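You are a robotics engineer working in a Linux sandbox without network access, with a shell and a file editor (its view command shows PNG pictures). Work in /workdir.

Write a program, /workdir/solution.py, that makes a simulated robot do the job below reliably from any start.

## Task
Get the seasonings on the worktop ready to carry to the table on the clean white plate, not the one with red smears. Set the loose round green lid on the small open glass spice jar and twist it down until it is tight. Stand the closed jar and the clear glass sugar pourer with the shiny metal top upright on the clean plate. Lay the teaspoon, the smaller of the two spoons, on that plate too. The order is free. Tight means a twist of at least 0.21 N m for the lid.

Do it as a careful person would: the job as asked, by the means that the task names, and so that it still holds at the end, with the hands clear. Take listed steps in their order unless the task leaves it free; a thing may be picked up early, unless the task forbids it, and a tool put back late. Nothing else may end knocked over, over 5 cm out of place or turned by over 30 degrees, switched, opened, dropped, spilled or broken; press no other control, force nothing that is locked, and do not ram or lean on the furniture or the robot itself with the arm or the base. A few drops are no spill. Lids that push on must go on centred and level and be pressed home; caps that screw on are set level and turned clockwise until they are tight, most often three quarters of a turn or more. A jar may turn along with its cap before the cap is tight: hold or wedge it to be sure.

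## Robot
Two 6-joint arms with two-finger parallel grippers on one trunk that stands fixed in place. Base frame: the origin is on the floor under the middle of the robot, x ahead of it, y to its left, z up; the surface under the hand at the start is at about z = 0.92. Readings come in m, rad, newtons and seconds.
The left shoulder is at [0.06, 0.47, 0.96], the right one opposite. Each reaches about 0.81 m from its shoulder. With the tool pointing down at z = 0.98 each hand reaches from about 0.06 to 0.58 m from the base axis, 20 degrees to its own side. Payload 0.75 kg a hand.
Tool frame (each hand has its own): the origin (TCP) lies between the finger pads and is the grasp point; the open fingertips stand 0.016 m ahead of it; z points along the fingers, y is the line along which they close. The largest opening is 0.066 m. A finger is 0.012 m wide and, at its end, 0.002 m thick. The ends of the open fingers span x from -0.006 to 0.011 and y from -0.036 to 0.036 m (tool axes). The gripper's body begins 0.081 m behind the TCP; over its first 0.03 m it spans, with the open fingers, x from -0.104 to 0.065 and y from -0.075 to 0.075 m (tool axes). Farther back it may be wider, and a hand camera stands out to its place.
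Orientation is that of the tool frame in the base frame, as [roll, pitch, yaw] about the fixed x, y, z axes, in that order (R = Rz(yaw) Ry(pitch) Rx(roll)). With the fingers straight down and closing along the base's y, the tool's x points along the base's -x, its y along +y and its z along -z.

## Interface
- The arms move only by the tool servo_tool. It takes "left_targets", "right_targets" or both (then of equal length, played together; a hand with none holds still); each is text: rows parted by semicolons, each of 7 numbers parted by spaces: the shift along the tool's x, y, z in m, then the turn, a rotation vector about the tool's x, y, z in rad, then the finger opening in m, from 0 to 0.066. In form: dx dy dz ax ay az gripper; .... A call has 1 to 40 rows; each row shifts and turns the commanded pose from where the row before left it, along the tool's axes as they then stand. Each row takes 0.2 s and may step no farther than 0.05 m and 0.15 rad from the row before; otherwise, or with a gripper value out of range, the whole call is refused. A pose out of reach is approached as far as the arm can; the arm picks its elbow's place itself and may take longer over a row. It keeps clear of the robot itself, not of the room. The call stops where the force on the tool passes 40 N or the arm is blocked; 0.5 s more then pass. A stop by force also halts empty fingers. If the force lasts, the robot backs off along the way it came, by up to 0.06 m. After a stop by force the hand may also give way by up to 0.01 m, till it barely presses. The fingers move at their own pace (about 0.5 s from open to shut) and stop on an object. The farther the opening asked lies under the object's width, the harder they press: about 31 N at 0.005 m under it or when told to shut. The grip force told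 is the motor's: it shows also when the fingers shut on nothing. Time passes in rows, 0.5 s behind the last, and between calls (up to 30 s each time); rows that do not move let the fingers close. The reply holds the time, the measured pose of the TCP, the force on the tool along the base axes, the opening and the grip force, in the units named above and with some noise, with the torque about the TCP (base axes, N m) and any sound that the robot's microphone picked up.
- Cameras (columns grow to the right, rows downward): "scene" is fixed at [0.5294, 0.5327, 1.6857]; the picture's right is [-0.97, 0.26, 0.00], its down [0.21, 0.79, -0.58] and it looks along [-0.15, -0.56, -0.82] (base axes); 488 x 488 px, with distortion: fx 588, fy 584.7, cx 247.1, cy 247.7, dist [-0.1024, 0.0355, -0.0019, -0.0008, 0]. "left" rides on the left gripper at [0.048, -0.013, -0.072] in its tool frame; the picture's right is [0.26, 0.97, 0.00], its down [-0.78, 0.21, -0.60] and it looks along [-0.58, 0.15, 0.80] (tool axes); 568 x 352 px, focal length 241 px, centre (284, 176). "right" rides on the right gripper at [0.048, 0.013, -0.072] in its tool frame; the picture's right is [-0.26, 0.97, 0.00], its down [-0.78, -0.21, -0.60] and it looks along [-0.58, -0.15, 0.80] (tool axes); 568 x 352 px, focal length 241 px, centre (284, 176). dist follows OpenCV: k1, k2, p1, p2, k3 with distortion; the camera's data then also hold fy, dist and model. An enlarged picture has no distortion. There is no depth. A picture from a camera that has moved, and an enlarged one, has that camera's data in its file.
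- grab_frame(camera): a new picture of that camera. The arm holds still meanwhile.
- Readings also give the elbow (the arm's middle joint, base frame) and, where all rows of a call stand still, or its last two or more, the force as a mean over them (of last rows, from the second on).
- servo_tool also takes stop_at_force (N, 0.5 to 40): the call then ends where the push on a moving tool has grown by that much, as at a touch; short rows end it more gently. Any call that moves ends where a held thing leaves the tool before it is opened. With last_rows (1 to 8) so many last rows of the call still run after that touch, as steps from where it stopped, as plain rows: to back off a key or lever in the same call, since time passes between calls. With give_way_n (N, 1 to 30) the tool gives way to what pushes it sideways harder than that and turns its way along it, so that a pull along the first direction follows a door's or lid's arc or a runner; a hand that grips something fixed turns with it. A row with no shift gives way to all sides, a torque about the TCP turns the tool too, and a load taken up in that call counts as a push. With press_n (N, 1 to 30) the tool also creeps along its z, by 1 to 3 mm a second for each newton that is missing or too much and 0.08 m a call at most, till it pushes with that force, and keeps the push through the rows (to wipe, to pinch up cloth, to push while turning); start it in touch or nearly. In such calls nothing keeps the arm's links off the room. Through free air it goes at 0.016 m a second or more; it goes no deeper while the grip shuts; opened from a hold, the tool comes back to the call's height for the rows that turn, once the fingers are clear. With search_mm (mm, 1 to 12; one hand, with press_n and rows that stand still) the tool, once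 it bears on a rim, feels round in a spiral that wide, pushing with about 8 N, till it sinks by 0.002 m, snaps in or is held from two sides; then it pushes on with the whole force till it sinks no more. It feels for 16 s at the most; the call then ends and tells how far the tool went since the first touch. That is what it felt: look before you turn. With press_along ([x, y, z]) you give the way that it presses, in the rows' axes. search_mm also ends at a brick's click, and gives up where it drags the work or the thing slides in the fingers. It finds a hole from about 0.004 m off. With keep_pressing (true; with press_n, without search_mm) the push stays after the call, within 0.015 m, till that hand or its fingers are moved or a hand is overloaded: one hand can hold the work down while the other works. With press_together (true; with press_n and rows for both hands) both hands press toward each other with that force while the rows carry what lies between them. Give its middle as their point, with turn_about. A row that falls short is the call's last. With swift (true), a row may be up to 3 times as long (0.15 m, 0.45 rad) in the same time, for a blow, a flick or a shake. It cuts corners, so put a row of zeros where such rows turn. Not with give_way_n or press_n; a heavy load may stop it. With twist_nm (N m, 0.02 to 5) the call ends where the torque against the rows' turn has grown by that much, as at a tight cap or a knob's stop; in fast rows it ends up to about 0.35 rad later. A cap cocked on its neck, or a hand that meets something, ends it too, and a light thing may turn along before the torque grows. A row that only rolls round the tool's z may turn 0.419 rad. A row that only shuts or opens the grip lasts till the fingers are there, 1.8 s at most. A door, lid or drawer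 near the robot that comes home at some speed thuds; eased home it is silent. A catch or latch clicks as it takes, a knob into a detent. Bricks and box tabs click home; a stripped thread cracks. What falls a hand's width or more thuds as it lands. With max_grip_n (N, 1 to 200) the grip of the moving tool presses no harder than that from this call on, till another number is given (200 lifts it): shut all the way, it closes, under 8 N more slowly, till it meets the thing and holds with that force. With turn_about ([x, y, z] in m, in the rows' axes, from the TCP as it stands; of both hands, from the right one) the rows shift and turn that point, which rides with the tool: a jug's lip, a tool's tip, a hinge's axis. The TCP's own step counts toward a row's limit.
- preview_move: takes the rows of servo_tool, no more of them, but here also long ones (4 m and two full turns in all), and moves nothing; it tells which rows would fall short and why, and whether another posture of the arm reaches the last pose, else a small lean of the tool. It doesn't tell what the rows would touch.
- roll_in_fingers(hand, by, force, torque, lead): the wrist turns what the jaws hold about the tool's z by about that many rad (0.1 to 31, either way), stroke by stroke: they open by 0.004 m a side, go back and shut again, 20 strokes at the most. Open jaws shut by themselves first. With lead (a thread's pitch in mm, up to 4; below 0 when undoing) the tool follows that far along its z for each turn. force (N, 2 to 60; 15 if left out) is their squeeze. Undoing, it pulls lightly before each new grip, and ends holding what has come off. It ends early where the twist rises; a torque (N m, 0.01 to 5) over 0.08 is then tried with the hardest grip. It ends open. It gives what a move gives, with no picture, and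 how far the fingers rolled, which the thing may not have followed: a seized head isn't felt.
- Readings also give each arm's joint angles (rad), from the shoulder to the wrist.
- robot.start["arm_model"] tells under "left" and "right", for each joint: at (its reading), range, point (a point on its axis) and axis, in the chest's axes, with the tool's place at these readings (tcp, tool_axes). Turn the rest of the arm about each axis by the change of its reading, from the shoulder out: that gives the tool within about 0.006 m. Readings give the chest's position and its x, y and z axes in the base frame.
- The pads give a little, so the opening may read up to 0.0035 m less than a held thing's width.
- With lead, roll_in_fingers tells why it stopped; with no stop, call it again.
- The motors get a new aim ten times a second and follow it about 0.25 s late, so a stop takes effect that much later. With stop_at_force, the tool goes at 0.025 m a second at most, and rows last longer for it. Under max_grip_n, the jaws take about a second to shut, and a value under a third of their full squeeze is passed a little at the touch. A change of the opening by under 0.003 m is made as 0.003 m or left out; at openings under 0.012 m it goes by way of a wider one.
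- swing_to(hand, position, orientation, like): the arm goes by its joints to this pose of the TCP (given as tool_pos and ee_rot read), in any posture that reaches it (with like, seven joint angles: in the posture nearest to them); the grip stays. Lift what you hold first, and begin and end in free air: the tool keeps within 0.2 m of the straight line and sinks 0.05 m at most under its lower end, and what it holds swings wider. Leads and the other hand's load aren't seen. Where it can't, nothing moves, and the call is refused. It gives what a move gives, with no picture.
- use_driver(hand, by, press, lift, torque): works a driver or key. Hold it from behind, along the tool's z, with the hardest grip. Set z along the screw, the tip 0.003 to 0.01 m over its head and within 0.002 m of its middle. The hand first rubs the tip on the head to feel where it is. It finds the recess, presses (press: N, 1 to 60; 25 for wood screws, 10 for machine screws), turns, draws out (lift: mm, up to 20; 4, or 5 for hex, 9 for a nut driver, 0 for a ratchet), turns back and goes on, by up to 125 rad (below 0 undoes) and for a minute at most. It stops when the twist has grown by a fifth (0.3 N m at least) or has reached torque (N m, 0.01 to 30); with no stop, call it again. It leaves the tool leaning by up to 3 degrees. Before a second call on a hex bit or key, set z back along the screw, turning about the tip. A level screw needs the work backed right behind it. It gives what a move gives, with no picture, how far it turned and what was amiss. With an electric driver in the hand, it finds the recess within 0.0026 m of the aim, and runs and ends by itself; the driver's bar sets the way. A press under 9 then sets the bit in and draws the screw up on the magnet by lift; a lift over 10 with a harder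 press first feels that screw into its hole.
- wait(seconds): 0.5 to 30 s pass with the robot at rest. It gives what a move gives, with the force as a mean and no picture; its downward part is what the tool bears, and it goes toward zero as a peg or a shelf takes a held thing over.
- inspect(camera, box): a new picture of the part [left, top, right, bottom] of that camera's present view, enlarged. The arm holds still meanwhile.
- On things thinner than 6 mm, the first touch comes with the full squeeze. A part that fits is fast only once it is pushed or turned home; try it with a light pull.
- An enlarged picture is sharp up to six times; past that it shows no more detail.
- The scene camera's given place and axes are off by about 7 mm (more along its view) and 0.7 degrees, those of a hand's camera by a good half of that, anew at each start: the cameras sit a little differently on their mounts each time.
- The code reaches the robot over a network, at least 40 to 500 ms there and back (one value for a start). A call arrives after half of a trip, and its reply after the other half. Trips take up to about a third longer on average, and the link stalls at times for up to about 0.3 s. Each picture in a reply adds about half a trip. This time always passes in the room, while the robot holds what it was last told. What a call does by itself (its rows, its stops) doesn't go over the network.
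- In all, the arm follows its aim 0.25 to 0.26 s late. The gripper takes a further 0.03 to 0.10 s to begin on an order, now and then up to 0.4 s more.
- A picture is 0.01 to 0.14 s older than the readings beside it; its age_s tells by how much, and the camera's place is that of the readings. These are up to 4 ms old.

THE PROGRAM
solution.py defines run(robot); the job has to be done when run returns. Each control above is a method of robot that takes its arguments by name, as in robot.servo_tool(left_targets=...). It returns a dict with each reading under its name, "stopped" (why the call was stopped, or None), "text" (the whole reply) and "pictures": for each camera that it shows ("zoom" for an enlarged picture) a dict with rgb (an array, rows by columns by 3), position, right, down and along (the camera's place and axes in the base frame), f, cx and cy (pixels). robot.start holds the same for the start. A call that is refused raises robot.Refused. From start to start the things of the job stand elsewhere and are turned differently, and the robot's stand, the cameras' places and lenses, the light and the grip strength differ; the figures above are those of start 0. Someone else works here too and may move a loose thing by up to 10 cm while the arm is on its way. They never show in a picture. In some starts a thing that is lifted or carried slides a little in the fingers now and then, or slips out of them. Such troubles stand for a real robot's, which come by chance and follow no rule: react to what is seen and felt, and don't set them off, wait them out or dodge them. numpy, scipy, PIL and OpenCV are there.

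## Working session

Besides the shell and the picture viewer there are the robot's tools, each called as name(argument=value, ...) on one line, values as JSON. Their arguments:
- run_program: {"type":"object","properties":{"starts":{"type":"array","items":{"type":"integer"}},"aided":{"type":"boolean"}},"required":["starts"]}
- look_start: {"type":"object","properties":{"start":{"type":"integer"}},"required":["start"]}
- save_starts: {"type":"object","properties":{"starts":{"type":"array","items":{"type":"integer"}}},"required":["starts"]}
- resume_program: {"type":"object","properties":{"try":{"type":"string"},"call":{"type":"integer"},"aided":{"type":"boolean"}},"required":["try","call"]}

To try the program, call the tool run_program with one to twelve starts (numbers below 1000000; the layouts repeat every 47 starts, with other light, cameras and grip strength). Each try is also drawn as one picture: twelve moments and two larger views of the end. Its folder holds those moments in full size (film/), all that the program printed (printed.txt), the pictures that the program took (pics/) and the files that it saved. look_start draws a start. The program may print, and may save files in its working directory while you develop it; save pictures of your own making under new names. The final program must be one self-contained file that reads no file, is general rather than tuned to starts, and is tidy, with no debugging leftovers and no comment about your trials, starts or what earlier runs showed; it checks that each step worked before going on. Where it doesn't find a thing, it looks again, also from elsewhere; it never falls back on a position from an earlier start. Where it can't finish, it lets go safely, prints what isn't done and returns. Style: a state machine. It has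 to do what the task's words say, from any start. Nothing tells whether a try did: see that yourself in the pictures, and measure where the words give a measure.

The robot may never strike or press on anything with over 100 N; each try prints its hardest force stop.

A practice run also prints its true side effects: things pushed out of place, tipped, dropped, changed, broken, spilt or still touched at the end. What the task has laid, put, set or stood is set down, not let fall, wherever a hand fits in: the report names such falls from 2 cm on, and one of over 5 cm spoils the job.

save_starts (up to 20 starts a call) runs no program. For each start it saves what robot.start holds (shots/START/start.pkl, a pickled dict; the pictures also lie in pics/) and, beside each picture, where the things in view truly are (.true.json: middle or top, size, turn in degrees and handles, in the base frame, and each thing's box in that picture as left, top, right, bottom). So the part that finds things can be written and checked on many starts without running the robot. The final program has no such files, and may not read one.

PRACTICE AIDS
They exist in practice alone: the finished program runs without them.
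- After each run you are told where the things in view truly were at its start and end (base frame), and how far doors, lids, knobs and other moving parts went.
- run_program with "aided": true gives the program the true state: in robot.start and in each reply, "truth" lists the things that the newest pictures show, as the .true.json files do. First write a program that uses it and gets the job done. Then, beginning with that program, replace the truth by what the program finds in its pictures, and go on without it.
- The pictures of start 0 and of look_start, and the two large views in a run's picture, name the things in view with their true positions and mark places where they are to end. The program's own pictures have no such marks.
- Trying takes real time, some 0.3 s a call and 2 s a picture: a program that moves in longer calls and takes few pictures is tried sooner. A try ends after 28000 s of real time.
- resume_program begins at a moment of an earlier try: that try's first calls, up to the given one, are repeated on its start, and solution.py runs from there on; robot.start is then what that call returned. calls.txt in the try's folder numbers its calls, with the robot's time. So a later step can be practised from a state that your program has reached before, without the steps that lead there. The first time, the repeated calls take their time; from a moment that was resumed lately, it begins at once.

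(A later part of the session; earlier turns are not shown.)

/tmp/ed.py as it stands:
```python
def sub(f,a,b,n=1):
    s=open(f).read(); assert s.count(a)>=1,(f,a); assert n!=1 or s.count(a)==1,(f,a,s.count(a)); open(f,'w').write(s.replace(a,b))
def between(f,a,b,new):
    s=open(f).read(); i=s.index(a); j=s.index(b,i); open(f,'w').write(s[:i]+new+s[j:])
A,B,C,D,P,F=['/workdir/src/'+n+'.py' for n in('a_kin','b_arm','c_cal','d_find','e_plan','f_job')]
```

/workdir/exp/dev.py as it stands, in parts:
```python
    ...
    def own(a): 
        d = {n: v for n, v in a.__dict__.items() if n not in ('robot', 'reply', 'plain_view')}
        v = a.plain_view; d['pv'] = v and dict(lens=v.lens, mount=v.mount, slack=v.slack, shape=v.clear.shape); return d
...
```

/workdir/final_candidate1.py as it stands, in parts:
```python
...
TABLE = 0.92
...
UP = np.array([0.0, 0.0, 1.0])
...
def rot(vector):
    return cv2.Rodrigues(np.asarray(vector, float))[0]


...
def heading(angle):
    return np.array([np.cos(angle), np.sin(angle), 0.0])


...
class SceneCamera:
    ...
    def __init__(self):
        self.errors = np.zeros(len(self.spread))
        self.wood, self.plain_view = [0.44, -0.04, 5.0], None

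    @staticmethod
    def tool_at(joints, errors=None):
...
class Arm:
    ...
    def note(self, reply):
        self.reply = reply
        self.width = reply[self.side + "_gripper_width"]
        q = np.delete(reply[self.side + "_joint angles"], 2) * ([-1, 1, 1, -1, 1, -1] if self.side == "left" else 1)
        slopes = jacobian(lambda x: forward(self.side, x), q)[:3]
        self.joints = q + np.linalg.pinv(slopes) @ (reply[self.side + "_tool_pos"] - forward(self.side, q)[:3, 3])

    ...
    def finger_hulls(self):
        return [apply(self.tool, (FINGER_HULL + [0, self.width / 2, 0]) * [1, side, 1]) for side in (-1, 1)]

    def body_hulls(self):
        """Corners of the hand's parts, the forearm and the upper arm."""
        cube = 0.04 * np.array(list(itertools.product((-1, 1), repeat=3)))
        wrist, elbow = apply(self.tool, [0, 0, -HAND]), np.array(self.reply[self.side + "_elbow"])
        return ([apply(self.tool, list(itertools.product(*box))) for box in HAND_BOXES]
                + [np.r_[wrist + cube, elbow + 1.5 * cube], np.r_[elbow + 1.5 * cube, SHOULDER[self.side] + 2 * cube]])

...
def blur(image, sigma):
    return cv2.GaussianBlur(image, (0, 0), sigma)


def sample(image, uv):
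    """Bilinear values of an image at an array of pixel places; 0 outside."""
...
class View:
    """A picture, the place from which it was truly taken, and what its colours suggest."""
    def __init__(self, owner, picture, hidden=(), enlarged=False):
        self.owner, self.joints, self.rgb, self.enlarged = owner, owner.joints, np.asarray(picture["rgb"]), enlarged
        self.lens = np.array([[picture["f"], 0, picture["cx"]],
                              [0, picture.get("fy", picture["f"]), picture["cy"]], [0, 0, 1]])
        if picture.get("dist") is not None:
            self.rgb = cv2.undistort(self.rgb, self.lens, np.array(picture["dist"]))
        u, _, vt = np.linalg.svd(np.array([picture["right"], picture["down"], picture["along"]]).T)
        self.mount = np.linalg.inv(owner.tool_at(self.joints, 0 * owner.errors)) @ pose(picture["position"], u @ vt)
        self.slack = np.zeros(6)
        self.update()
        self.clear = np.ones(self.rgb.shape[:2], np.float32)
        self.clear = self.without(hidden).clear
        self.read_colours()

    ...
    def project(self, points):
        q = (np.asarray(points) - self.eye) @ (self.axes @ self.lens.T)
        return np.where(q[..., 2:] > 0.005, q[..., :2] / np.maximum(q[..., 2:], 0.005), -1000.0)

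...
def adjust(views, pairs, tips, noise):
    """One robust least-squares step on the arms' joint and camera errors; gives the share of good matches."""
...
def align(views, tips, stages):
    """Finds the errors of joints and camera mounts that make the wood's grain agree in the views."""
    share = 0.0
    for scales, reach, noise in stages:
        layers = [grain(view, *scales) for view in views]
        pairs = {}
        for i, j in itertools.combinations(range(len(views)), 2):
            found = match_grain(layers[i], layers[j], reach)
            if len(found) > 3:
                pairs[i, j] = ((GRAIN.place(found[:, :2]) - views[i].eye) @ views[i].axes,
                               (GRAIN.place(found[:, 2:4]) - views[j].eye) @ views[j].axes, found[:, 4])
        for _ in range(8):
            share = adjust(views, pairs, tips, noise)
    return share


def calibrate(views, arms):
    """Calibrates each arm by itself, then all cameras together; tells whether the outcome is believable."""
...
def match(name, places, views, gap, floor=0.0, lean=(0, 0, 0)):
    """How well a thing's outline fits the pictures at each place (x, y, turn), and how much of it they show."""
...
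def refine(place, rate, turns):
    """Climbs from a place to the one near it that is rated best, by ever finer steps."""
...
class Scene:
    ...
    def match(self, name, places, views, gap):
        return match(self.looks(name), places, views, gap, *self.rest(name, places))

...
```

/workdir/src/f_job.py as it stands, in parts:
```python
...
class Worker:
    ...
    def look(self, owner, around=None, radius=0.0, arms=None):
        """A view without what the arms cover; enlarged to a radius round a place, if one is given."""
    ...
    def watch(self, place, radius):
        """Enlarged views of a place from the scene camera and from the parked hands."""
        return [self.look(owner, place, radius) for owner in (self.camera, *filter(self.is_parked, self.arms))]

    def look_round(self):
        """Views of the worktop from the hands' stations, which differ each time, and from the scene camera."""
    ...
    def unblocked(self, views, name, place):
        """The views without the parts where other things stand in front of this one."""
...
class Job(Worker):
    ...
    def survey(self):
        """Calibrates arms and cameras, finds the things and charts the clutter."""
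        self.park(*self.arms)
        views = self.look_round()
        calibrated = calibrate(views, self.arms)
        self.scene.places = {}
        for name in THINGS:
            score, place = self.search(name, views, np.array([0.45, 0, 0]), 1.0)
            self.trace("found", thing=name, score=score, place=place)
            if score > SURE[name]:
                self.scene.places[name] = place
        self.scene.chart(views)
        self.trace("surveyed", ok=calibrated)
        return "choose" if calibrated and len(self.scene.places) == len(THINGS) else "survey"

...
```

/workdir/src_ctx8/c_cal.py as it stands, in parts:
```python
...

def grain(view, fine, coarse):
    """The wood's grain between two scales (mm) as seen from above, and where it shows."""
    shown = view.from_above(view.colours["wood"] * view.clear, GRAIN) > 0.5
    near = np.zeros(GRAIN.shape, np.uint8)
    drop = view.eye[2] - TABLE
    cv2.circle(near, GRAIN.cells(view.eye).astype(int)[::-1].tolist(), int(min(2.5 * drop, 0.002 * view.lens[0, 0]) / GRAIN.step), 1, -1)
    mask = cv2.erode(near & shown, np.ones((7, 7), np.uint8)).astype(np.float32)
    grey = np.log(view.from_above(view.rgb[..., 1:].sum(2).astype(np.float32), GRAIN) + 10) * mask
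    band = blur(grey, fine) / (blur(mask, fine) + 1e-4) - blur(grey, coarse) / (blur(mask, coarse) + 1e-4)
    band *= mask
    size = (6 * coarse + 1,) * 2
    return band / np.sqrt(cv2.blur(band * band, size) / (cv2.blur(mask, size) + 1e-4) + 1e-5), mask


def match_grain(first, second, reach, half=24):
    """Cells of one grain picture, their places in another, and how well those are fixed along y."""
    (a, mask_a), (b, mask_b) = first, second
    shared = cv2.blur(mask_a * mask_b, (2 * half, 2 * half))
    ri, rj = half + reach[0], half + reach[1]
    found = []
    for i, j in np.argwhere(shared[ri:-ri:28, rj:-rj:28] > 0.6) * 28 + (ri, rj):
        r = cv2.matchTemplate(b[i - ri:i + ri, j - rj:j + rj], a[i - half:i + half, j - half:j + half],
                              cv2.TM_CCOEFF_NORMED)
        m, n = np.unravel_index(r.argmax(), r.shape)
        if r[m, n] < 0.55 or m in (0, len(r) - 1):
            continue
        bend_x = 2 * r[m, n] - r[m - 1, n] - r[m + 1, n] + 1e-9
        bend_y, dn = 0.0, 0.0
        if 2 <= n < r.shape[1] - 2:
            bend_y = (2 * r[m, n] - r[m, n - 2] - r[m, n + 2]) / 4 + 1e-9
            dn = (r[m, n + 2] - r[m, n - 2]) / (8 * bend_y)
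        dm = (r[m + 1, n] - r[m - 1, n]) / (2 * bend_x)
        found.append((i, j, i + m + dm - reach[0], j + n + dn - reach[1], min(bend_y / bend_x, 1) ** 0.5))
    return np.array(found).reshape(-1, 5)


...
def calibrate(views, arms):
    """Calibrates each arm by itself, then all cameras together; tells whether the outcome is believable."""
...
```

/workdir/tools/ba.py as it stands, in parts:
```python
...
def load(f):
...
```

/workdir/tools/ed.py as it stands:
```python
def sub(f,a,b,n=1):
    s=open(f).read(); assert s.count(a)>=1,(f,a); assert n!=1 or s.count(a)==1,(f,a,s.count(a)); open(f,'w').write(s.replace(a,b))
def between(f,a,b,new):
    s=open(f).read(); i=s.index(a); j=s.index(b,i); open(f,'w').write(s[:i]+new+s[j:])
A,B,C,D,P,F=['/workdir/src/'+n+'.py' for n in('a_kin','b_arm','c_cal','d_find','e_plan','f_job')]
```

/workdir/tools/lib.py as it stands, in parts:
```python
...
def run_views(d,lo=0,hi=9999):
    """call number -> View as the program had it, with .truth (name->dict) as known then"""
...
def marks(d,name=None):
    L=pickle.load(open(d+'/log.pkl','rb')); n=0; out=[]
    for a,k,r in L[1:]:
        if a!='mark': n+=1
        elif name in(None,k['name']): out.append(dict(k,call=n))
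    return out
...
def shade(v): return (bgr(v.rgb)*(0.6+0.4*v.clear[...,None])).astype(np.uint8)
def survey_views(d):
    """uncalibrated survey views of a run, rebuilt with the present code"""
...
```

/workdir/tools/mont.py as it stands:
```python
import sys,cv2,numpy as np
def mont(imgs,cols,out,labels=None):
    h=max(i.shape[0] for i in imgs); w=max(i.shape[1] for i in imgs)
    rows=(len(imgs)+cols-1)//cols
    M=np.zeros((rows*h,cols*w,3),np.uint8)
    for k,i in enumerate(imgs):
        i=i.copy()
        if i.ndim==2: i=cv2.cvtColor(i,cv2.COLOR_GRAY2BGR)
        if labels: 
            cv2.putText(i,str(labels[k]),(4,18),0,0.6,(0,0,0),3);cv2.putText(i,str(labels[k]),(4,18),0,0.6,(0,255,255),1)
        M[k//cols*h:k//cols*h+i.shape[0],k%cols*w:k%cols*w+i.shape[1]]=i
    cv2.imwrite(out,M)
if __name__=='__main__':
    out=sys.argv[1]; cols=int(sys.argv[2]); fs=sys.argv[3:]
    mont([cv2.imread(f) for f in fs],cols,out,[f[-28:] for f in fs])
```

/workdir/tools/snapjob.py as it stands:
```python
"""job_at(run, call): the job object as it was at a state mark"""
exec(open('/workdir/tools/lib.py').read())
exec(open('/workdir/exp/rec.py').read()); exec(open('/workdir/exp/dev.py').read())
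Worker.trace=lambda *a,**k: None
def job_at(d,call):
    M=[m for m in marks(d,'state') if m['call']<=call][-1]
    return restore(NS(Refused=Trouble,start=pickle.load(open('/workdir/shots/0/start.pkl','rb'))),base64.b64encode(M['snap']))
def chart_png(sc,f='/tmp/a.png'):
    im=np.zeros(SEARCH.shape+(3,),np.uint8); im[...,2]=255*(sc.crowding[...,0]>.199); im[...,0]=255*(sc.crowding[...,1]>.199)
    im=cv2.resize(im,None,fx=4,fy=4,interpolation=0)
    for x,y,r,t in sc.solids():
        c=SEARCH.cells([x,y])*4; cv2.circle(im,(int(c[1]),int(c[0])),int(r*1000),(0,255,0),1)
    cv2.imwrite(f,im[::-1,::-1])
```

View /tmp/a.png

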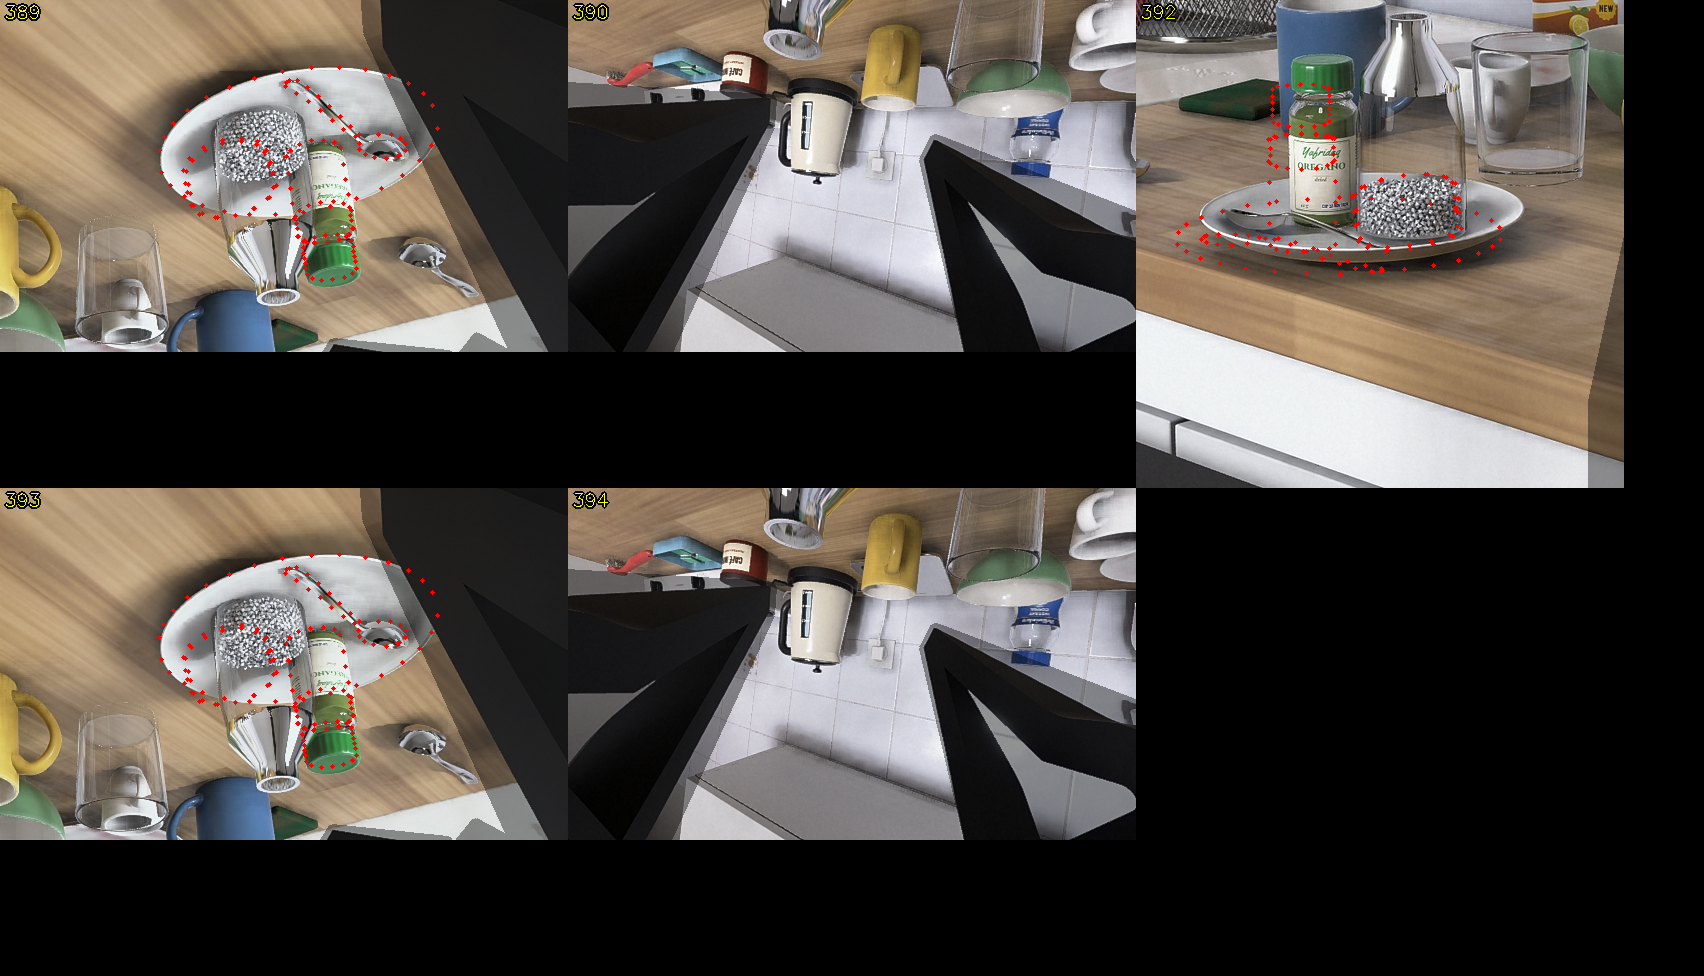

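```bash
cd /workdir && cp -r src src_ctx9
cat > tools/scene_cal.py <<'EOF'
"""scene camera: how far the things-based aim differs from the grain-based one"""
import warnings; warnings.simplefilter('ignore')
exec(open('/workdir/tools/snapjob.py').read())
for d in sys.argv[1:]:
    if not os.path.exists(d+'/log.pkl') or not marks(d,'found'): continue
    try:
        M=[m for m in marks(d,'state') if m['state']=='choose']
        j=job_at(d,M[0]['call'])
    except Exception as e: print(d,'skip'); continue
    L=pickle.load(open(d+'/log.pkl','rb')); C=[x for x in L[1:] if x[0]!='mark']; n,k,r=C[M[0]['call']-3]; assert k['camera']=='scene'
    old=list(run_views(d,M[0]['call']-2,M[0]['call']-2).values())[0]
    p=dict(list(r['pictures'].values())[0]); p['rgb']=cv2.imdecode(p['png'],1); v=View(j.camera,p,(),True); v.clear=old.clear; j.held=None
    sc=j.scene; W={n:j.unblocked([v],n,pl)[0] for n,pl in sc.places.items()}; A=v.axes.copy(); t0=time.time()
    def per(t,gap):
        o=[]
        for n,w in W.items():
            w.axes=A@rot(t*[1,1,.1]); o.append(sc.match(n,sc.places[n][None],[w],gap)[0][0])
        return np.array(o)
    rate=lambda T,gap:np.array([per(t,gap).sum() for t in T])
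    G=np.array(list(itertools.product(np.arange(-.032,.033,.004),np.arange(-.032,.033,.004),[0])))
    t=refine(G[rate(G,.005).argmax()],rate,(-1,0,1)); dist=np.linalg.norm(v.eye-[.45,0,.92])
    print(d[5:], 'elev %.0f'%np.degrees(np.arcsin((v.eye[2]-.92)/dist)), 'mm',(t[:2]*dist*1e3).round(1),'roll',(t[2]*100).round(1),(per(0*t,.003)*100).round(),(per(t,.003)*100).round(),'%.1fs'%(time.time()-t0))
EOF
python3 tools/scene_cal.py runs/02[2-79]* runs/03*
```

```text
022_start23 elev 42 mm [-0.4  0. ] roll 0.0 [60. 48. 58. 81. 80.] [61. 48. 58. 81. 79.] 1.2s
022_start24 elev 47 mm [0.  0.5] roll 1.2 [68. 46. 51. 75. 75.] [68. 46. 53. 75. 74.] 1.0s
022_start27 elev 43 mm [0.3 0.5] roll 0.8 [62. 46. 61. 77. 64.] [61. 45. 62. 77. 67.] 1.2s
022_start28 elev 37 mm [-0.6  0. ] roll 3.0 [66. 33. 45.  0. 45.] [61. 33. 44.  0. 44.] 1.0s
022_start29 elev 52 mm [-0.3  0.4] roll -0.4 [64. 51. 46. 78. 69.] [64. 52. 47. 78. 69.] 1.0s
022_start31 elev 51 mm [-0.4 -0.5] roll 0.4 [73. 49. 43. 45. 70.] [72. 50. 46. 42. 67.] 1.4s
024_start3 elev 58 mm [ 0.  -0.5] roll 3.2 [74. 48. 40. 68. 47.] [73. 47. 42. 67. 48.] 1.1s
024_start32 elev 51 mm [-0.2  0.6] roll 1.8 [42. 55. 47. 75. 74.] [44. 56. 46. 76. 74.] 1.1s
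024_start33 elev 54 mm [-0.3  0. ] roll 0.2 [74. 39. 54. 71. 55.] [74. 39. 54. 70. 54.] 1.0s
024_start34 elev 42 mm [-1.   0.3] roll -1.6 [44. 42. 32. 62. 41.] [45. 43. 32. 55. 36.] 1.0s
024_start37 elev 35 mm [-0.7 -0.9] roll 0.6 [81. 55. 48.  0. 60.] [80. 52. 49.  0. 66.] 0.9s
024_start8 elev 52 mm [0.  1.4] roll 2.8 [50. 44. 40. 73. 50.] [52. 44. 42. 73. 45.] 1.0s
027_start12 elev 40 mm [-0.4  0.8] roll 2.2 [64. 53. 59. 85. 77.] [64. 52. 60. 84. 79.] 0.9s
027_start35 elev 48 mm [0.  0.8] roll 3.4 [76. 27. 56.  0. 30.] [76. 26. 58.  0. 30.] 1.4s
027_start36 elev 50 mm [0. 0.] roll -0.4 [58. 48. 43. 79. 86.] [58. 49. 43. 79. 86.] 1.1s
027_start38 elev 43 mm [ 0.4 -0.9] roll -5.2 [56.  0.  0.  0. 38.] [55.  0.  0.  0. 38.] 1.2s
027_start39 elev 41 mm [-0.4  0.3] roll 2.4 [59. 47. 52. 70. 67.] [60. 47. 52. 73. 67.] 1.0s
027_start7 elev 40 mm [-0.4  0.4] roll 4.8 [74. 55. 53. 65. 47.] [74. 54. 53. 65. 49.] 1.1s
029_start1 elev 51 mm [-0.3 -0.4] roll 1.4 [77. 45. 50. 75. 67.] [77. 45. 52. 76. 64.] 0.9s
029_start13 elev 51 mm [ 0.  -0.3] roll -0.4 [77. 35. 66. 71. 62.] [77. 35. 66. 71. 62.] 1.3s
029_start17 elev 51 mm [0.  0.4] roll 3.0 [75. 39. 48. 59. 48.] [74. 39. 49. 60. 48.] 1.0s
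029_start26 elev 56 mm [0.  0.4] roll 1.4 [69. 58. 33. 77. 57.] [70. 58. 34. 78. 57.] 1.3s
029_start4 elev 52 mm [ 0.  -0.4] roll -1.2 [71. 36. 58. 69. 22.] [71. 37. 57. 70. 21.] 0.9s
029_start9 elev 47 mm [0.  0.3] roll 3.0 [78. 46. 67. 61. 49.] [78. 44. 67. 62. 49.] 1.1s
031_start0 elev 55 mm [-0.3  0. ] roll -0.2 [76. 52. 50. 73. 58.] [76. 52. 51. 72. 57.] 1.1s
031_start13 elev 51 mm [0. 0.] roll 0.2 [77. 34. 66. 72. 60.] [77. 34. 66. 72. 61.] 1.0s
031_start2 elev 47 mm [0.5 1.2] roll 5.4 [41. 57. 59. 75. 80.] [43. 57. 56. 75. 76.] 1.2s
031_start21 elev 60 mm [0.1 0. ] roll 0.0 [74. 50. 50. 68. 54.] [74. 50. 50. 68. 55.] 1.2s
031_start30 elev 27 mm [-0.6 -0.4] roll -1.6 [65. 36. 74. 65. 59.] [66. 39. 74. 65. 60.] 1.2s
031_start5 elev 47 mm [ 0.  -0.3] roll -1.8 [66. 55. 56. 66. 72.] [66. 54. 57. 65. 73.] 1.2s
032_start100 elev 42 mm [0. 0.] roll 0.4 [71.  0.  0.  0.  0.] [71.  0.  0.  0.  0.] 1.3s
032_start101 elev 60 mm [-0.5  0. ] roll 3.6 [73. 44. 52. 71. 58.] [73. 44. 53. 70. 59.] 1.1s
032_start102 elev 47 mm [-0.3  1.5] roll 4.6 [48. 39. 48. 70. 65.] [50. 39. 54. 70. 65.] 1.2s
032_start103 elev 53 mm [ 0.3 -0.2] roll 3.8 [82. 46. 54. 53. 44.] [82. 46. 55. 53. 45.] 1.5s
032_start104 elev 58 mm [0. 0.] roll -0.2 [76. 33. 46. 67. 61.] [76. 33. 46. 67. 61.] 1.0s
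032_start105 elev 50 mm [-0.5  0.3] roll 2.6 [76. 50. 58. 71. 60.] [75. 49. 58. 71. 61.] 1.1s
033_start108 elev 48 mm [-0.8  1.5] roll 5.2 [38. 38. 48. 58. 41.] [48. 40. 41. 58. 33.] 1.0s
033_start109 elev 52 mm [0.  0.6] roll 3.0 [58. 50. 43. 67. 47.] [58. 50. 43. 69. 48.] 0.9s
033_start110 elev 41 mm [0. 0.] roll 0.6 [64. 33. 46. 82. 71.] [64. 33. 46. 82. 71.] 0.8s
033_start112 elev 42 mm [0.  0.3] roll -2.0 [72.  0.  0.  0. 43.] [71.  0.  0.  0. 44.] 1.2s
033_start113 elev 56 mm [0.  0.5] roll 1.6 [70. 45. 38. 74. 62.] [69. 45. 37. 75. 62.] 1.0s
033_start114 elev 63 mm [-0.3  0. ] roll -0.6 [73. 55. 43. 69. 41.] [73. 56. 43. 69. 40.] 1.0s
034_start117 elev 37 mm [-0.4 -0.4] roll -1.8 [75. 26. 61. 62. 49.] [75. 26. 62. 59. 50.] 1.1s
034_start118 elev 46 mm [-0.6 -0.7] roll -1.8 [76. 51. 60. 69. 51.] [76. 49. 58. 68. 51.] 1.1s
034_start119 elev 15 mm [-14.  -10.4] roll -9.0 [ 3.  0. -3.  0.  0.] [42.  0.  0.  0.  0.] 1.2s
034_start121 elev 48 mm [0.  0.5] roll 0.2 [69. 51. 59. 79. 26.] [68. 51. 59. 79. 27.] 1.1s
034_start122 elev 46 mm [-0.3 -0.3] roll 1.2 [73. 40. 60. 67. 59.] [73. 39. 61. 66. 59.] 1.1s
034_start123 elev 47 mm [0.  0.9] roll -0.6 [68.  0. 51.  0. 48.] [68.  0. 54.  0. 51.] 1.2s
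```

```bash
cd /workdir && cat > tools/scene_cal2.py <<'EOF'
"""grain matches of the scene view after calibration, for two limits on the grazing angle"""
import warnings; warnings.simplefilter('ignore')
exec(open('/workdir/tools/snapjob.py').read())
import inspect as _i
src=open('/workdir/src/c_cal.py').read(); g=src[src.index('def grain('):src.index('def match_grain')]
for d in sys.argv[2:]:
    exec(g.replace('2.5 * drop',sys.argv[1]+' * drop'))
    arms,V=survey_views(d); V=[v for v in V if v.zoom or v.owner.side!='scene']
    ok=calibrate(V,list(arms.values())); s=[v for v in V if v.owner.side=='scene'][0]
    layers=[grain(v,1,4) for v in V]; i=V.index(s)
    n=[match_grain(layers[min(i,j)],layers[max(i,j)],(3,8)) for j in range(len(V)) if j!=i]; n=np.concatenate([x for x in n if len(x)>3] or [np.zeros((0,5))])
    e=s.owner.errors
    print(d[5:],ok,'mask',int(layers[i][1].sum()/100),'matches',len(n),'firm %.1f'%(n[:,4]**2).sum(),'dx,dy',np.median(abs(n[:,2:4]-n[:,:2]),0) if len(n) else '',(e[6:12]*1e3).round(1),'turn',(s.axes.T@e[9:12]*1e3).round(1))
EOF
python3 tools/scene_cal2.py 2.5 runs/034_start119 runs/031_start30 runs/022_start28 runs/032_start100 runs/027_start38 runs/033_start113 & python3 tools/scene_cal2.py 5 runs/034_start119 runs/031_start30 > /tmp/o5; wait; cat /tmp/o5
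```

```text
034_start119 True mask 0 matches 0 firm 0.0 dx,dy  [0. 0. 0. 0. 0. 0.] turn [0. 0. 0.]
031_start30 True mask 1188 matches 903 firm 47.6 dx,dy [0.06 0.78] [ 1.5  8.8 -4.   8.9  7.7  0.5] turn [-11.8  -0.2  -0.8]
022_start28 True mask 2378 matches 1425 firm 61.5 dx,dy [0.06 0.82] [ 7.8 -1.8  6.  -3.1  1.6  6.8] turn [ 3.5 -6.2 -2.8]
032_start100 True mask 1061 matches 319 firm 16.0 dx,dy [0.07 0.97] [ -2.   -6.8  -4.9   3.  -13.7  -0.3] turn [10.5  5.9 -7.2]
027_start38 True mask 995 matches 257 firm 9.9 dx,dy [0.06 0.75] [-5.1  2.5 -3.6 -4.3  0.4  5.6] turn [-3.9 -3.4 -4.9]
033_start113 True mask 2276 matches 1551 firm 62.4 dx,dy [0.06 0.89] [  2.4  -4.4   5.5  -7.2 -13.2   1.7] turn [-11.3   6.8  -7.4]
034_start119 True mask 842 matches 0 firm 0.0 dx,dy  [0. 0. 0. 0. 0. 0.] turn [0. 0. 0.]
031_start30 True mask 1661 matches 1055 firm 50.8 dx,dy [0.06 0.82] [ 1.4  9.  -3.8  8.9  7.8  0.4] turn [-11.8  -0.   -0.9]
```

```bash
cd /workdir && python3 - <<'EOF'
exec(open('/workdir/tools/ed.py').read())
sub(C,'''        for _ in range(8):
            share = adjust(views, pairs, tips, noise)
    return share
''','''        for _ in range(8):
            share = adjust(views, pairs, tips, noise)
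        for k, view in enumerate(views):
            view.matches = sum(len(firm) for pair, (_, _, firm) in pairs.items() if k in pair)
    return share
''')
sub(C,'''        self.slack = np.zeros(6)
''','''        self.slack, self.matches = np.zeros(6), 0
''')
sub(B,'''        self.wood, self.plain_view = [0.44, -0.04, 5.0], None

    @staticmethod''','''        self.wood, self.plain_view, self.trusted = [0.44, -0.04, 5.0], None, True

    @staticmethod''')
sub(F,'''        """Enlarged views of a place from the scene camera and from the parked hands."""
        return [self.look(owner, place, radius) for owner in (self.camera, *filter(self.is_parked, self.arms))]
''','''        """Enlarged views of a place from the scene camera and from the parked hands."""
        owners = [self.camera] * self.camera.trusted + list(filter(self.is_parked, self.arms))
        return [self.look(owner, place, radius) for owner in owners]
''')
sub(F,'''        calibrated = calibrate(views, self.arms)
''','''        calibrated = calibrate(views, self.arms)
        # From far off and low down the grain doesn't show: such a scene camera can't be calibrated, and is left out.
        if calibrated and sum(view.matches for view in views if view.owner is self.camera) < 50:
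            self.camera.trusted, views = False, [view for view in views if view.owner is not self.camera]
''')
EOF
cat exp/dev.py | head -60; python3 tools/tr.py runs/034_start123 40 300 | cut -c1-200 | head -70; cat runs/034_start123/printed.txt
```

```text
import base64
def _state(self):
    side = lambda a: a and a.side
    def own(a): 
        d = {n: v for n, v in a.__dict__.items() if n not in ('robot', 'reply', 'plain_view')}
        v = a.plain_view; d['pv'] = v and dict(lens=v.lens, mount=v.mount, slack=v.slack, shape=v.clear.shape); return d
    return pickle.dumps(dict(scene=copy.deepcopy(self.scene.__dict__), own={o.side: own(o) for o in (self.camera, *self.arms)},
        job={n: v for n, v in self.__dict__.items() if n not in ('robot', 'arms', 'left', 'right', 'camera', 'scene', 'held', 'lid_move')},
        lid_move=self.lid_move and dict(self.lid_move.__dict__, arm='right'),
        held=self.held and dict(self.held.__dict__, arm=self.held.arm.side)))
def _trace(self, what, **k):
    if what == 'state':
        try: k['snap'] = _state(self)
        except Exception as e: k['snap_error'] = str(e)
    k['truth'] = copy.deepcopy(self.robot.truth); k['tools'] = [a.tool for a in self.arms]; k['places'] = dict(self.scene.places)
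    mark(what, **k)
Worker.trace = _trace
_look = Worker.look
def _logged_look(self, owner, *more, **kw):
    v = _look(self, owner, *more, **kw); LOG[-1][2]['view'] = dict(eye=v.eye, axes=v.axes, clear=np.packbits(v.clear > 0), wood=list(owner.wood), joints=v.joints); return v
Worker.look = _logged_look
def restore(robot, snap):
    s = pickle.loads(base64.b64decode(snap)); j = Job(robot)
    j.scene.__dict__.update(s['scene']); j.__dict__.update(s['job'])
    for o in (j.camera, *j.arms):
        d = s['own'][o.side]; pv = d.pop('pv'); o.__dict__.update(d)
        if o is not j.camera: o.note(robot.start)
        if pv: v = o.plain_view = View.__new__(View); v.__dict__.update(pv, owner=o, clear=np.ones(pv['shape']))
    if s.get('lid_move'):
        j.lid_move = Move(0); j.lid_move.__dict__.update(s['lid_move']); j.lid_move.arm = j.right
    if s['held']:
        j.held = Move(0); j.held.__dict__.update(s['held']); j.held.arm = j.left if s['held']['arm'] == 'left' else j.right
    return j
     rv: pla 0.72 [3. 1.], jar 0.48 [2. 1.], pou 0.50 [3. 1.], lid 0.33 [4. 1.], spo 0.61 [ 4. -0.]
46 77s surveyed ok=True
46 77s state survey
     rv: pla 0.71 [3. 1.], jar 0.46 [2. 0.], pou 0.55 [4. 1.], lid 0.42 [3. 1.], spo 0.66 [ 4. -0.]
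88 175s surveyed ok=True
88 175s state lay_spoon
88 175s plan spoon cost=1.137 left goal=[374. 194. 101.] p0.50
     rv: pou 0.34/1.1
100 220s at grasp spoon miss=[-0.7 -1.3  0.4 -0.4 -0.3 -0.1] err=[ 1.  -0.8]
101 221s shut spoon width=5.6 miss=[-0.5 -2.3  0.8 -0.6 -0.3 -0.1]
102 servo_tool >> stopped in row 24 (left hand): the held thing left the tool; the commanded pose is now the measured one
102 227s trouble 
102 227s state recover
110 237s state look_again
113 237s again plate score=0.7 shift=[0.  0.1 0. ] err=[0.  0.3] z10 tilt 0
116 237s again jar score=0.549 shift=[0.4 1.5 0. ] err=[-0.5  1.3] z50 tilt 0
119 237s again pourer score=0.601 shift=[-0.3  0.8  0. ] err=[0.9 1.3] z67 tilt 0
122 237s again lid score=0.669 shift=[0.6 0.8 0. ] err=[0.2 0.9] z9 tilt 0
125 237s again spoon score=0.486 shift=[   1.   -17.3 1806. ] err=[-0.7 -0.9] z20 tilt 16
125 237s state lay_spoon
125 237s plan spoon cost=0.21 left goal=[374. 194. 101.] p0.00
136 252s at grasp spoon miss=[-0.   0.2 -0.6  0.2  0.2 -0.3] err=[-0.7 -0.9]
137 253s shut spoon width=5.0 miss=[ 0.1 -0.3 -0.4 -0.1  0.4 -0.2]
138 255s carried spoon width=5.0 miss=[-1.4  0.1 -0.  -0.1 -0.2  0.3]
143 259s down spoon width=5.0 miss=[ 0.6 -0.1  0.2 -0.1 -0.3  0.3]
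145 263s placed spoon goal=[374. 194. 101.] z16 tilt 32
145 263s state look_again
150 269s again spoon score=0.592 shift=[  7.9  -5.6 -90. ] err=[-0.2 -5.6] z16 tilt 32
150 269s state ready_jar
150 269s plan jar cost=1.523 right goal=[ 404. -125.   45.] p0.75
161 282s at grasp jar miss=[ 0.1  0.7 -0.2 -0.   0.3 -0.1] err=[-0.5  1.3]
162 284s shut jar width=41.7 miss=[ 0.3  0.8 -0.1  0.   0.3 -0.2]
166 288s slide jar slide=0.0 best=0.441 none=0.441
166 288s carried jar width=41.7 miss=[ 1.  -1.2 -2.8  0.2  0.1 -0.6]
     rv: lid 0.33/2.0
171 292s down jar width=41.7 miss=[ 0.2 -0.2 -0.4  0.6 -0.1 -0.2]
173 295s placed jar goal=[ 404. -125.   45.] z50 tilt 0
173 295s state look_again
178 301s again jar score=0.588 shift=[-0.1 -2.2  0. ] err=[-0.4 -1.8] z50 tilt 0
178 301s state ready_jar
178 301s state steady_jar
     rv: lid 0.17/0.8, jar 0.29/3.1, lid 0.18/0.8
188 315s at grasp jar miss=[ 0.1 -0.2  1.  -0.2  0.1  0.1] err=[-0.4 -1.8]
189 316s shut jar width=40.9 miss=[ 0.6  0.1  0.2 -0.2  0.3 -0. ]
189 316s state take_lid
     rv: lid 0.06/0.8
192 321s state recover
200 337s state look_again
203 337s again plate score=0.574 shift=[ 0.2 -0.3  0. ] err=[0.2 0. ] z10 tilt 0
206 337s again jar score=0.601 shift=[-0.1  0.3  0. ] err=[-0.3 -0.7] z50 tilt 0
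209 337s again pourer score=0.6 shift=[-2.2 -1.1  0. ] err=[-1.3  0.2] z67 tilt 0
212 337s again lid score=0.458 shift=[-1. -1.  0.] err=[-0.8 -0.1] z9 tilt 0
254 408s again lid score=0.458 shift=[-1. -1.  0.] err=[-0.8 -0.1] z9 tilt 0
257 408s again spoon score=0.572 shift=[ 0.2  5.7 -6. ] err=[0.  0.1] z16 tilt 32
257 408s state ready_jar
257 408s state steady_jar
     rv: lid 0.19/0.8, jar 0.17/3.1, lid 0.18/0.8
268 425s at grasp jar miss=[ 0.   0.2 -0.6  0.  -0.2 -0. ] err=[-0.3 -0.7]
269 426s shut jar width=41.2 miss=[-0.2  0.3 -0.9  0.  -0.3 -0.3]
269 426s state take_lid
     rv: lid 0.22/0.8, lid 0.23/2.1
277 437s at grasp lid miss=[ 0.5  0.  -0.9  0.3 -0.3 -0.4] err=[-0.8 -0.1]
278 438s shut lid width=37.2 miss=[ 0.2  0.5 -1.1  0.  -0.4  0.2]
279 446s state seat_lid
282 447s lid lid score=0.483 shift=[-1.  1.  0.] floor=0.108 err=[-1.3  1.2] z117 tilt 1
286 452s over lid miss=[ 0.3  0.4  0.   0.3 -0.4  0. ]
287 servo_tool >> the right tool went since the first touch: [-0.003, 0.0012, -0.0116] | stopped in row 5 (right hand): it sank and bears again, or is held from two sides; the commanded pose is now th
287 461s sought lid miss=[ -3.3   1.3 -15.4   0.1   0.4   0. ] sank=0.012 z97 tilt 0
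287 461s refused call_name=swing_to
289 464s state twist_lid
In lay_spoon: the left arm was stopped: stopped in row 24 (left hand): the held thing left the tool; the commanded pose is now the measured one.
```

```bash
cd /workdir && cat > tools/found.py <<'EOF'
exec(open('/workdir/tools/lib.py').read())
S={}
for d in sys.argv[1:]:
    if not os.path.exists(d+'/log.pkl'): continue
    for m in marks(d,'found'):
        if 'score' in m: S.setdefault(m['thing'],{}).setdefault(d.split('start')[-1],round(float(m['score']),2))
for k,v in S.items(): print(k,'n',len(v),'median',np.median(list(v.values())),sorted((b,a) for a,b in v.items())[:7])
EOF
python3 tools/found.py runs/02[2-9]* runs/03*; python3 - <<'EOF'
import warnings; warnings.simplefilter('ignore')
exec(open('/workdir/tools/snapjob.py').read())
d='runs/034_start123'; j=job_at(d,88); pl=j.scene.places['lid']; V=run_views(d,47,212); ims=[];lab=[]
for n,v in V.items():
    s,seen=[x[0] for x in match('lid',pl[None],[v],.004)]
    if seen<.15 or not(n<89 or 185<n<193 or n>209): continue
    c=v.project([*pl[:2],.93]); r=int(.05*v.lens[0,0]/np.linalg.norm(v.eye-[*pl[:2],.93]))
    cut=lambda im:cv2.resize(cv2.getRectSubPix(im,(2*r,2*r),tuple(map(float,c))),(180,180))
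    ims.append(np.vstack([cut(shade(v)),cut(np.dstack([(v.colours['green']*255).astype(np.uint8)]*3))])); lab.append('%d %s %.2f/%.1f'%(n,v.side[0],s,seen))
mont(ims,9,'/tmp/a.png',lab)
EOF
```

```text
plate n 48 median 0.86 [(0.72, '123'), (0.76, '2'), (0.78, '102'), (0.78, '119'), (0.78, '12'), (0.79, '3'), (0.8, '110')]
jar n 48 median 0.52 [(0.43, '117'), (0.44, '103'), (0.45, '110'), (0.46, '8'), (0.47, '13'), (0.47, '33'), (0.47, '34')]
pourer n 48 median 0.73 [(0.5, '123'), (0.62, '8'), (0.64, '26'), (0.65, '29'), (0.66, '34'), (0.66, '38'), (0.68, '101')]
lid n 48 median 0.925 [(0.33, '123'), (0.75, '121'), (0.77, '2'), (0.86, '38'), (0.87, '122'), (0.88, '114'), (0.88, '36')]
spoon n 48 median 0.81 [(0.61, '123'), (0.65, '3'), (0.69, '114'), (0.74, '112'), (0.74, '122'), (0.74, '26'), (0.75, '109')]
```

View /tmp/a.png

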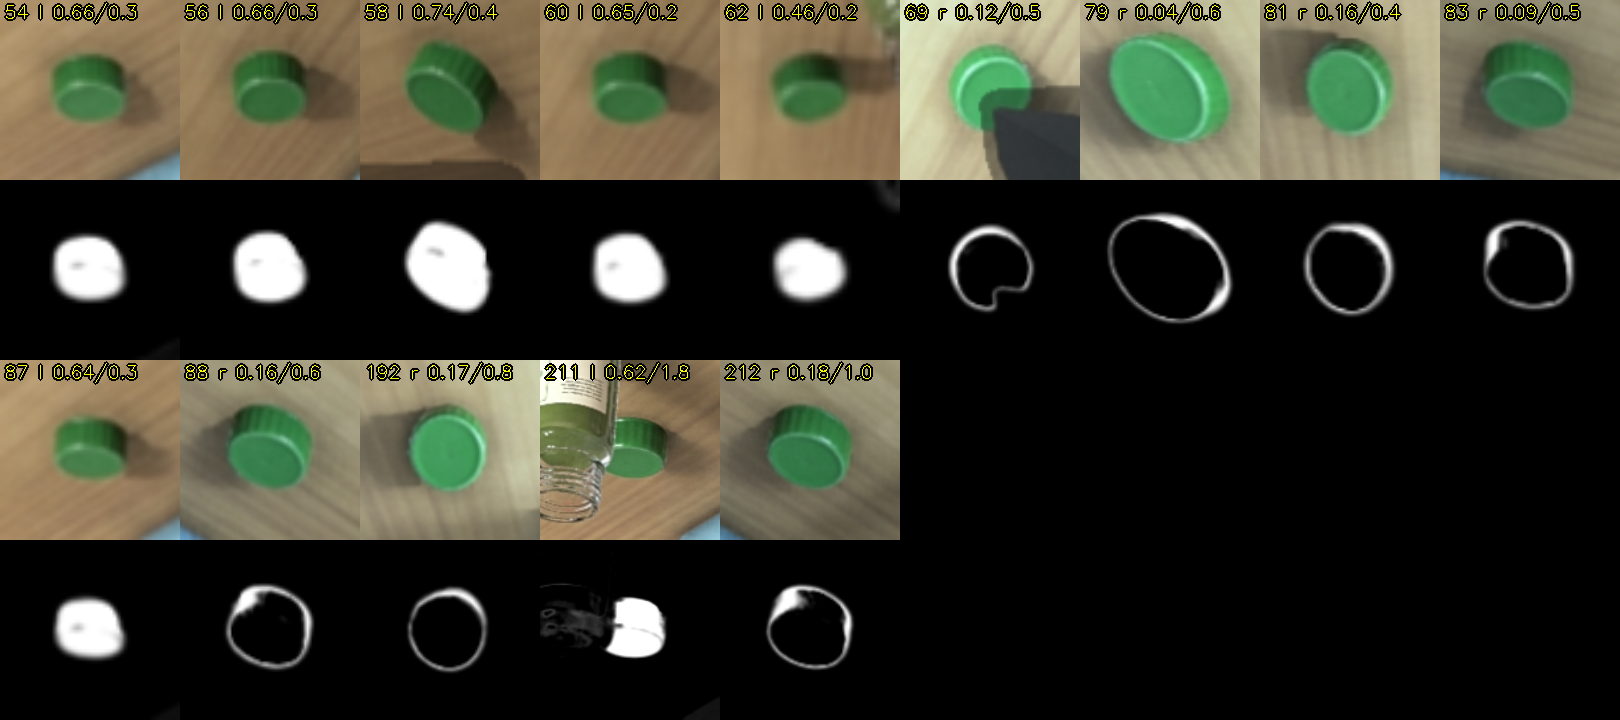

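```bash
cd /workdir && cat > tools/cast.py <<'EOF'
"""raw log colours (warm, green, light) of wood, plate, lid, olive, label, sugar per run and camera -> /tmp/cast.pkl"""
import warnings; warnings.simplefilter('ignore')
exec(open('/workdir/tools/snapjob.py').read())
out={}; done=set()
for d in sys.argv[2:]:
    s=d.split('start')[-1]
    if s in done or not os.path.exists(d+'/log.pkl') or not marks(d,'found'): continue
    try: M=[m for m in marks(d,'state') if m['state']=='choose']; j=job_at(d,M[0]['call'])
    except Exception: continue
    done.add(s); P=j.scene.places; j.held=None
    L=pickle.load(open(d+'/log.pkl','rb')); rb=NS(start=L[0][2]); own={'scene':j.camera,'left':j.left,'right':j.right}
    for n,k,r in L[1:]:
        if n=='mark':
            if k['name']=='found': break
        elif n in('grab_frame','inspect'):
            p=dict(list(r['pictures'].values())[0]); p['rgb']=cv2.imdecode(p['png'],1); o=own[k['camera']]
            if o is j.camera and n=='grab_frame': continue
            v=View(o,p,[h for a in j.arms for h in a.finger_hulls()+([] if a is o else a.body_hulls())],n=='inspect')
            lg=np.log(blur(v.rgb.astype(np.float32),.8)+4); f=np.dstack([lg[...,0]-lg[...,2],lg[...,1]-.67*lg[...,0]-.33*lg[...,2],lg[...,1]])
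            row={'wood':np.array(o.wood)}
            def at(name,key,pts):
                w=j.unblocked([v],name,P[name])[0]; uv=w.project(pts); ok=sample(w.clear,uv)>.99
                if ok.mean()>.6: row[key]=np.median(sample(f,uv)[ok],0)
            ring=np.array([heading(a) for a in np.linspace(0,6,12)]); ft=lambda n:np.r_[P[n][:2],TABLE]
            at('plate','plate',np.concatenate([ft('plate')+r_*ring+.006*UP for r_ in(.02,.05)])); at('lid','lid',ft('lid')+.01*ring+.018*UP)
            t=v.eye-ft('jar'); t[2]=0; t/=np.linalg.norm(t); c=np.cross(t,UP)
            at('jar','olive',np.array([ft('jar')+.019*t+a*c+.061*UP for a in np.linspace(-.008,.008,7)]))
            at('pourer','sugar',np.concatenate([ft('pourer')+r_*ring+.022*UP for r_ in(.008,.016)]))
            out.setdefault((s,k['camera']),[]).append(row)
        elif 'left_tool_pos' in r:
            for a in j.arms: a.note(r)
pickle.dump(out,open(sys.argv[1],'wb'))
EOF
python3 tools/cast.py /tmp/c1.pkl runs/02[2-9]* & python3 tools/cast.py /tmp/c2.pkl runs/03[2-9]*; wait
cat > tools/cast_plot.py <<'EOF'
import pickle,numpy as np,cv2
D={**pickle.load(open('/tmp/c1.pkl','rb')),**pickle.load(open('/tmp/c2.pkl','rb'))}
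R={k:{n:np.median([r[n] for r in v if n in r],0) for n in('wood','plate','lid','olive','sugar') if any(n in r for r in v)} for k,v in D.items()}
np.set_printoptions(precision=2,suppress=True,linewidth=200)
col={'plate':(0,0,0),'lid':(0,170,0),'olive':(0,130,160),'sugar':(200,80,80),'wood':(0,0,255)}
im=np.full((700,1500,3),255,np.uint8)
for p,(xi,yi,x0,x1,y0,y1) in enumerate([(0,0,.1,.8,-.7,1.3),(1,1,-.2,.15,-.3,1.0)]):
    X=lambda x:int(p*750+40+(x-x0)/(x1-x0)*690); Y=lambda y:int(680-(y-y0)/(y1-y0)*660)
    for x in np.arange(x0,x1,.1 if p==0 else .05): cv2.line(im,(X(x),0),(X(x),700),(220,)*3); cv2.putText(im,'%.2f'%x,(X(x),695),0,.4,0)
    for y in np.arange(y0,y1,.1): cv2.line(im,(X(x0),Y(y)),(X(x1),Y(y)),(220,)*3); cv2.putText(im,'%.1f'%y,(X(x0)-35,Y(y)),0,.4,0)
    for k,r in R.items():
        for n,v in r.items(): cv2.circle(im,(X(r['wood'][xi]),Y(v[yi])),3,col[n],-1 if k[1]!='scene' else 1)
cv2.imwrite('/tmp/a.png',im)
for n in('plate','lid','olive','sugar'):
    for c in(0,1,2):
        A=np.array([[1,*r['wood'][:2]] for r in R.values() if n in r]); y=np.array([r[n][c]-(r['wood'][2] if c==2 else 0) for r in R.values() if n in r])
        w=np.linalg.lstsq(A,y,rcond=None)[0]; print(n,'wgl'[c],w,'res %.3f'%np.std(y-A@w),'raw %.3f'%np.std(y))
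print(sorted((round(r['wood'][0],2),k) for k,r in R.items())[:6],sorted((round(r['wood'][0],2),k) for k,r in R.items())[-4:])
EOF
python3 tools/cast_plot.py
```

```text
plate w [-0.25  0.52 -0.51] res 0.030 raw 0.049
plate g [ 0.03 -0.01  0.74] res 0.007 raw 0.015
plate l [ 0.34  0.25 -0.03] res 0.114 raw 0.115
lid w [-0.53  1.01 -0.26] res 0.027 raw 0.071
lid g [0.63 0.06 1.56] res 0.051 raw 0.057
lid l [-0.12  0.02 -0.13] res 0.048 raw 0.048
olive w [-0.04  1.17  0.59] res 0.044 raw 0.079
olive g [0.22 0.1  1.27] res 0.022 raw 0.029
olive l [-0.39  0.1  -0.31] res 0.190 raw 0.190
sugar w [-0.41  0.89 -0.08] res 0.020 raw 0.060
sugar g [ 0.02 -0.    0.98] res 0.003 raw 0.017
sugar l [-0.09  0.05 -0.97] res 0.105 raw 0.107
[(np.float64(0.25), ('123', 'right')), (np.float64(0.3), ('2', 'right')), (np.float64(0.31), ('121', 'right')), (np.float64(0.33), ('32', 'scene')), (np.float64(0.33), ('36', 'right')), (np.float64(0.35), ('5', 'scene'))] [(np.float64(0.58), ('22', 'right')), (np.float64(0.59), ('26', 'scene')), (np.float64(0.61), ('112', 'right')), (np.float64(0.63), ('3', 'left'))]
```

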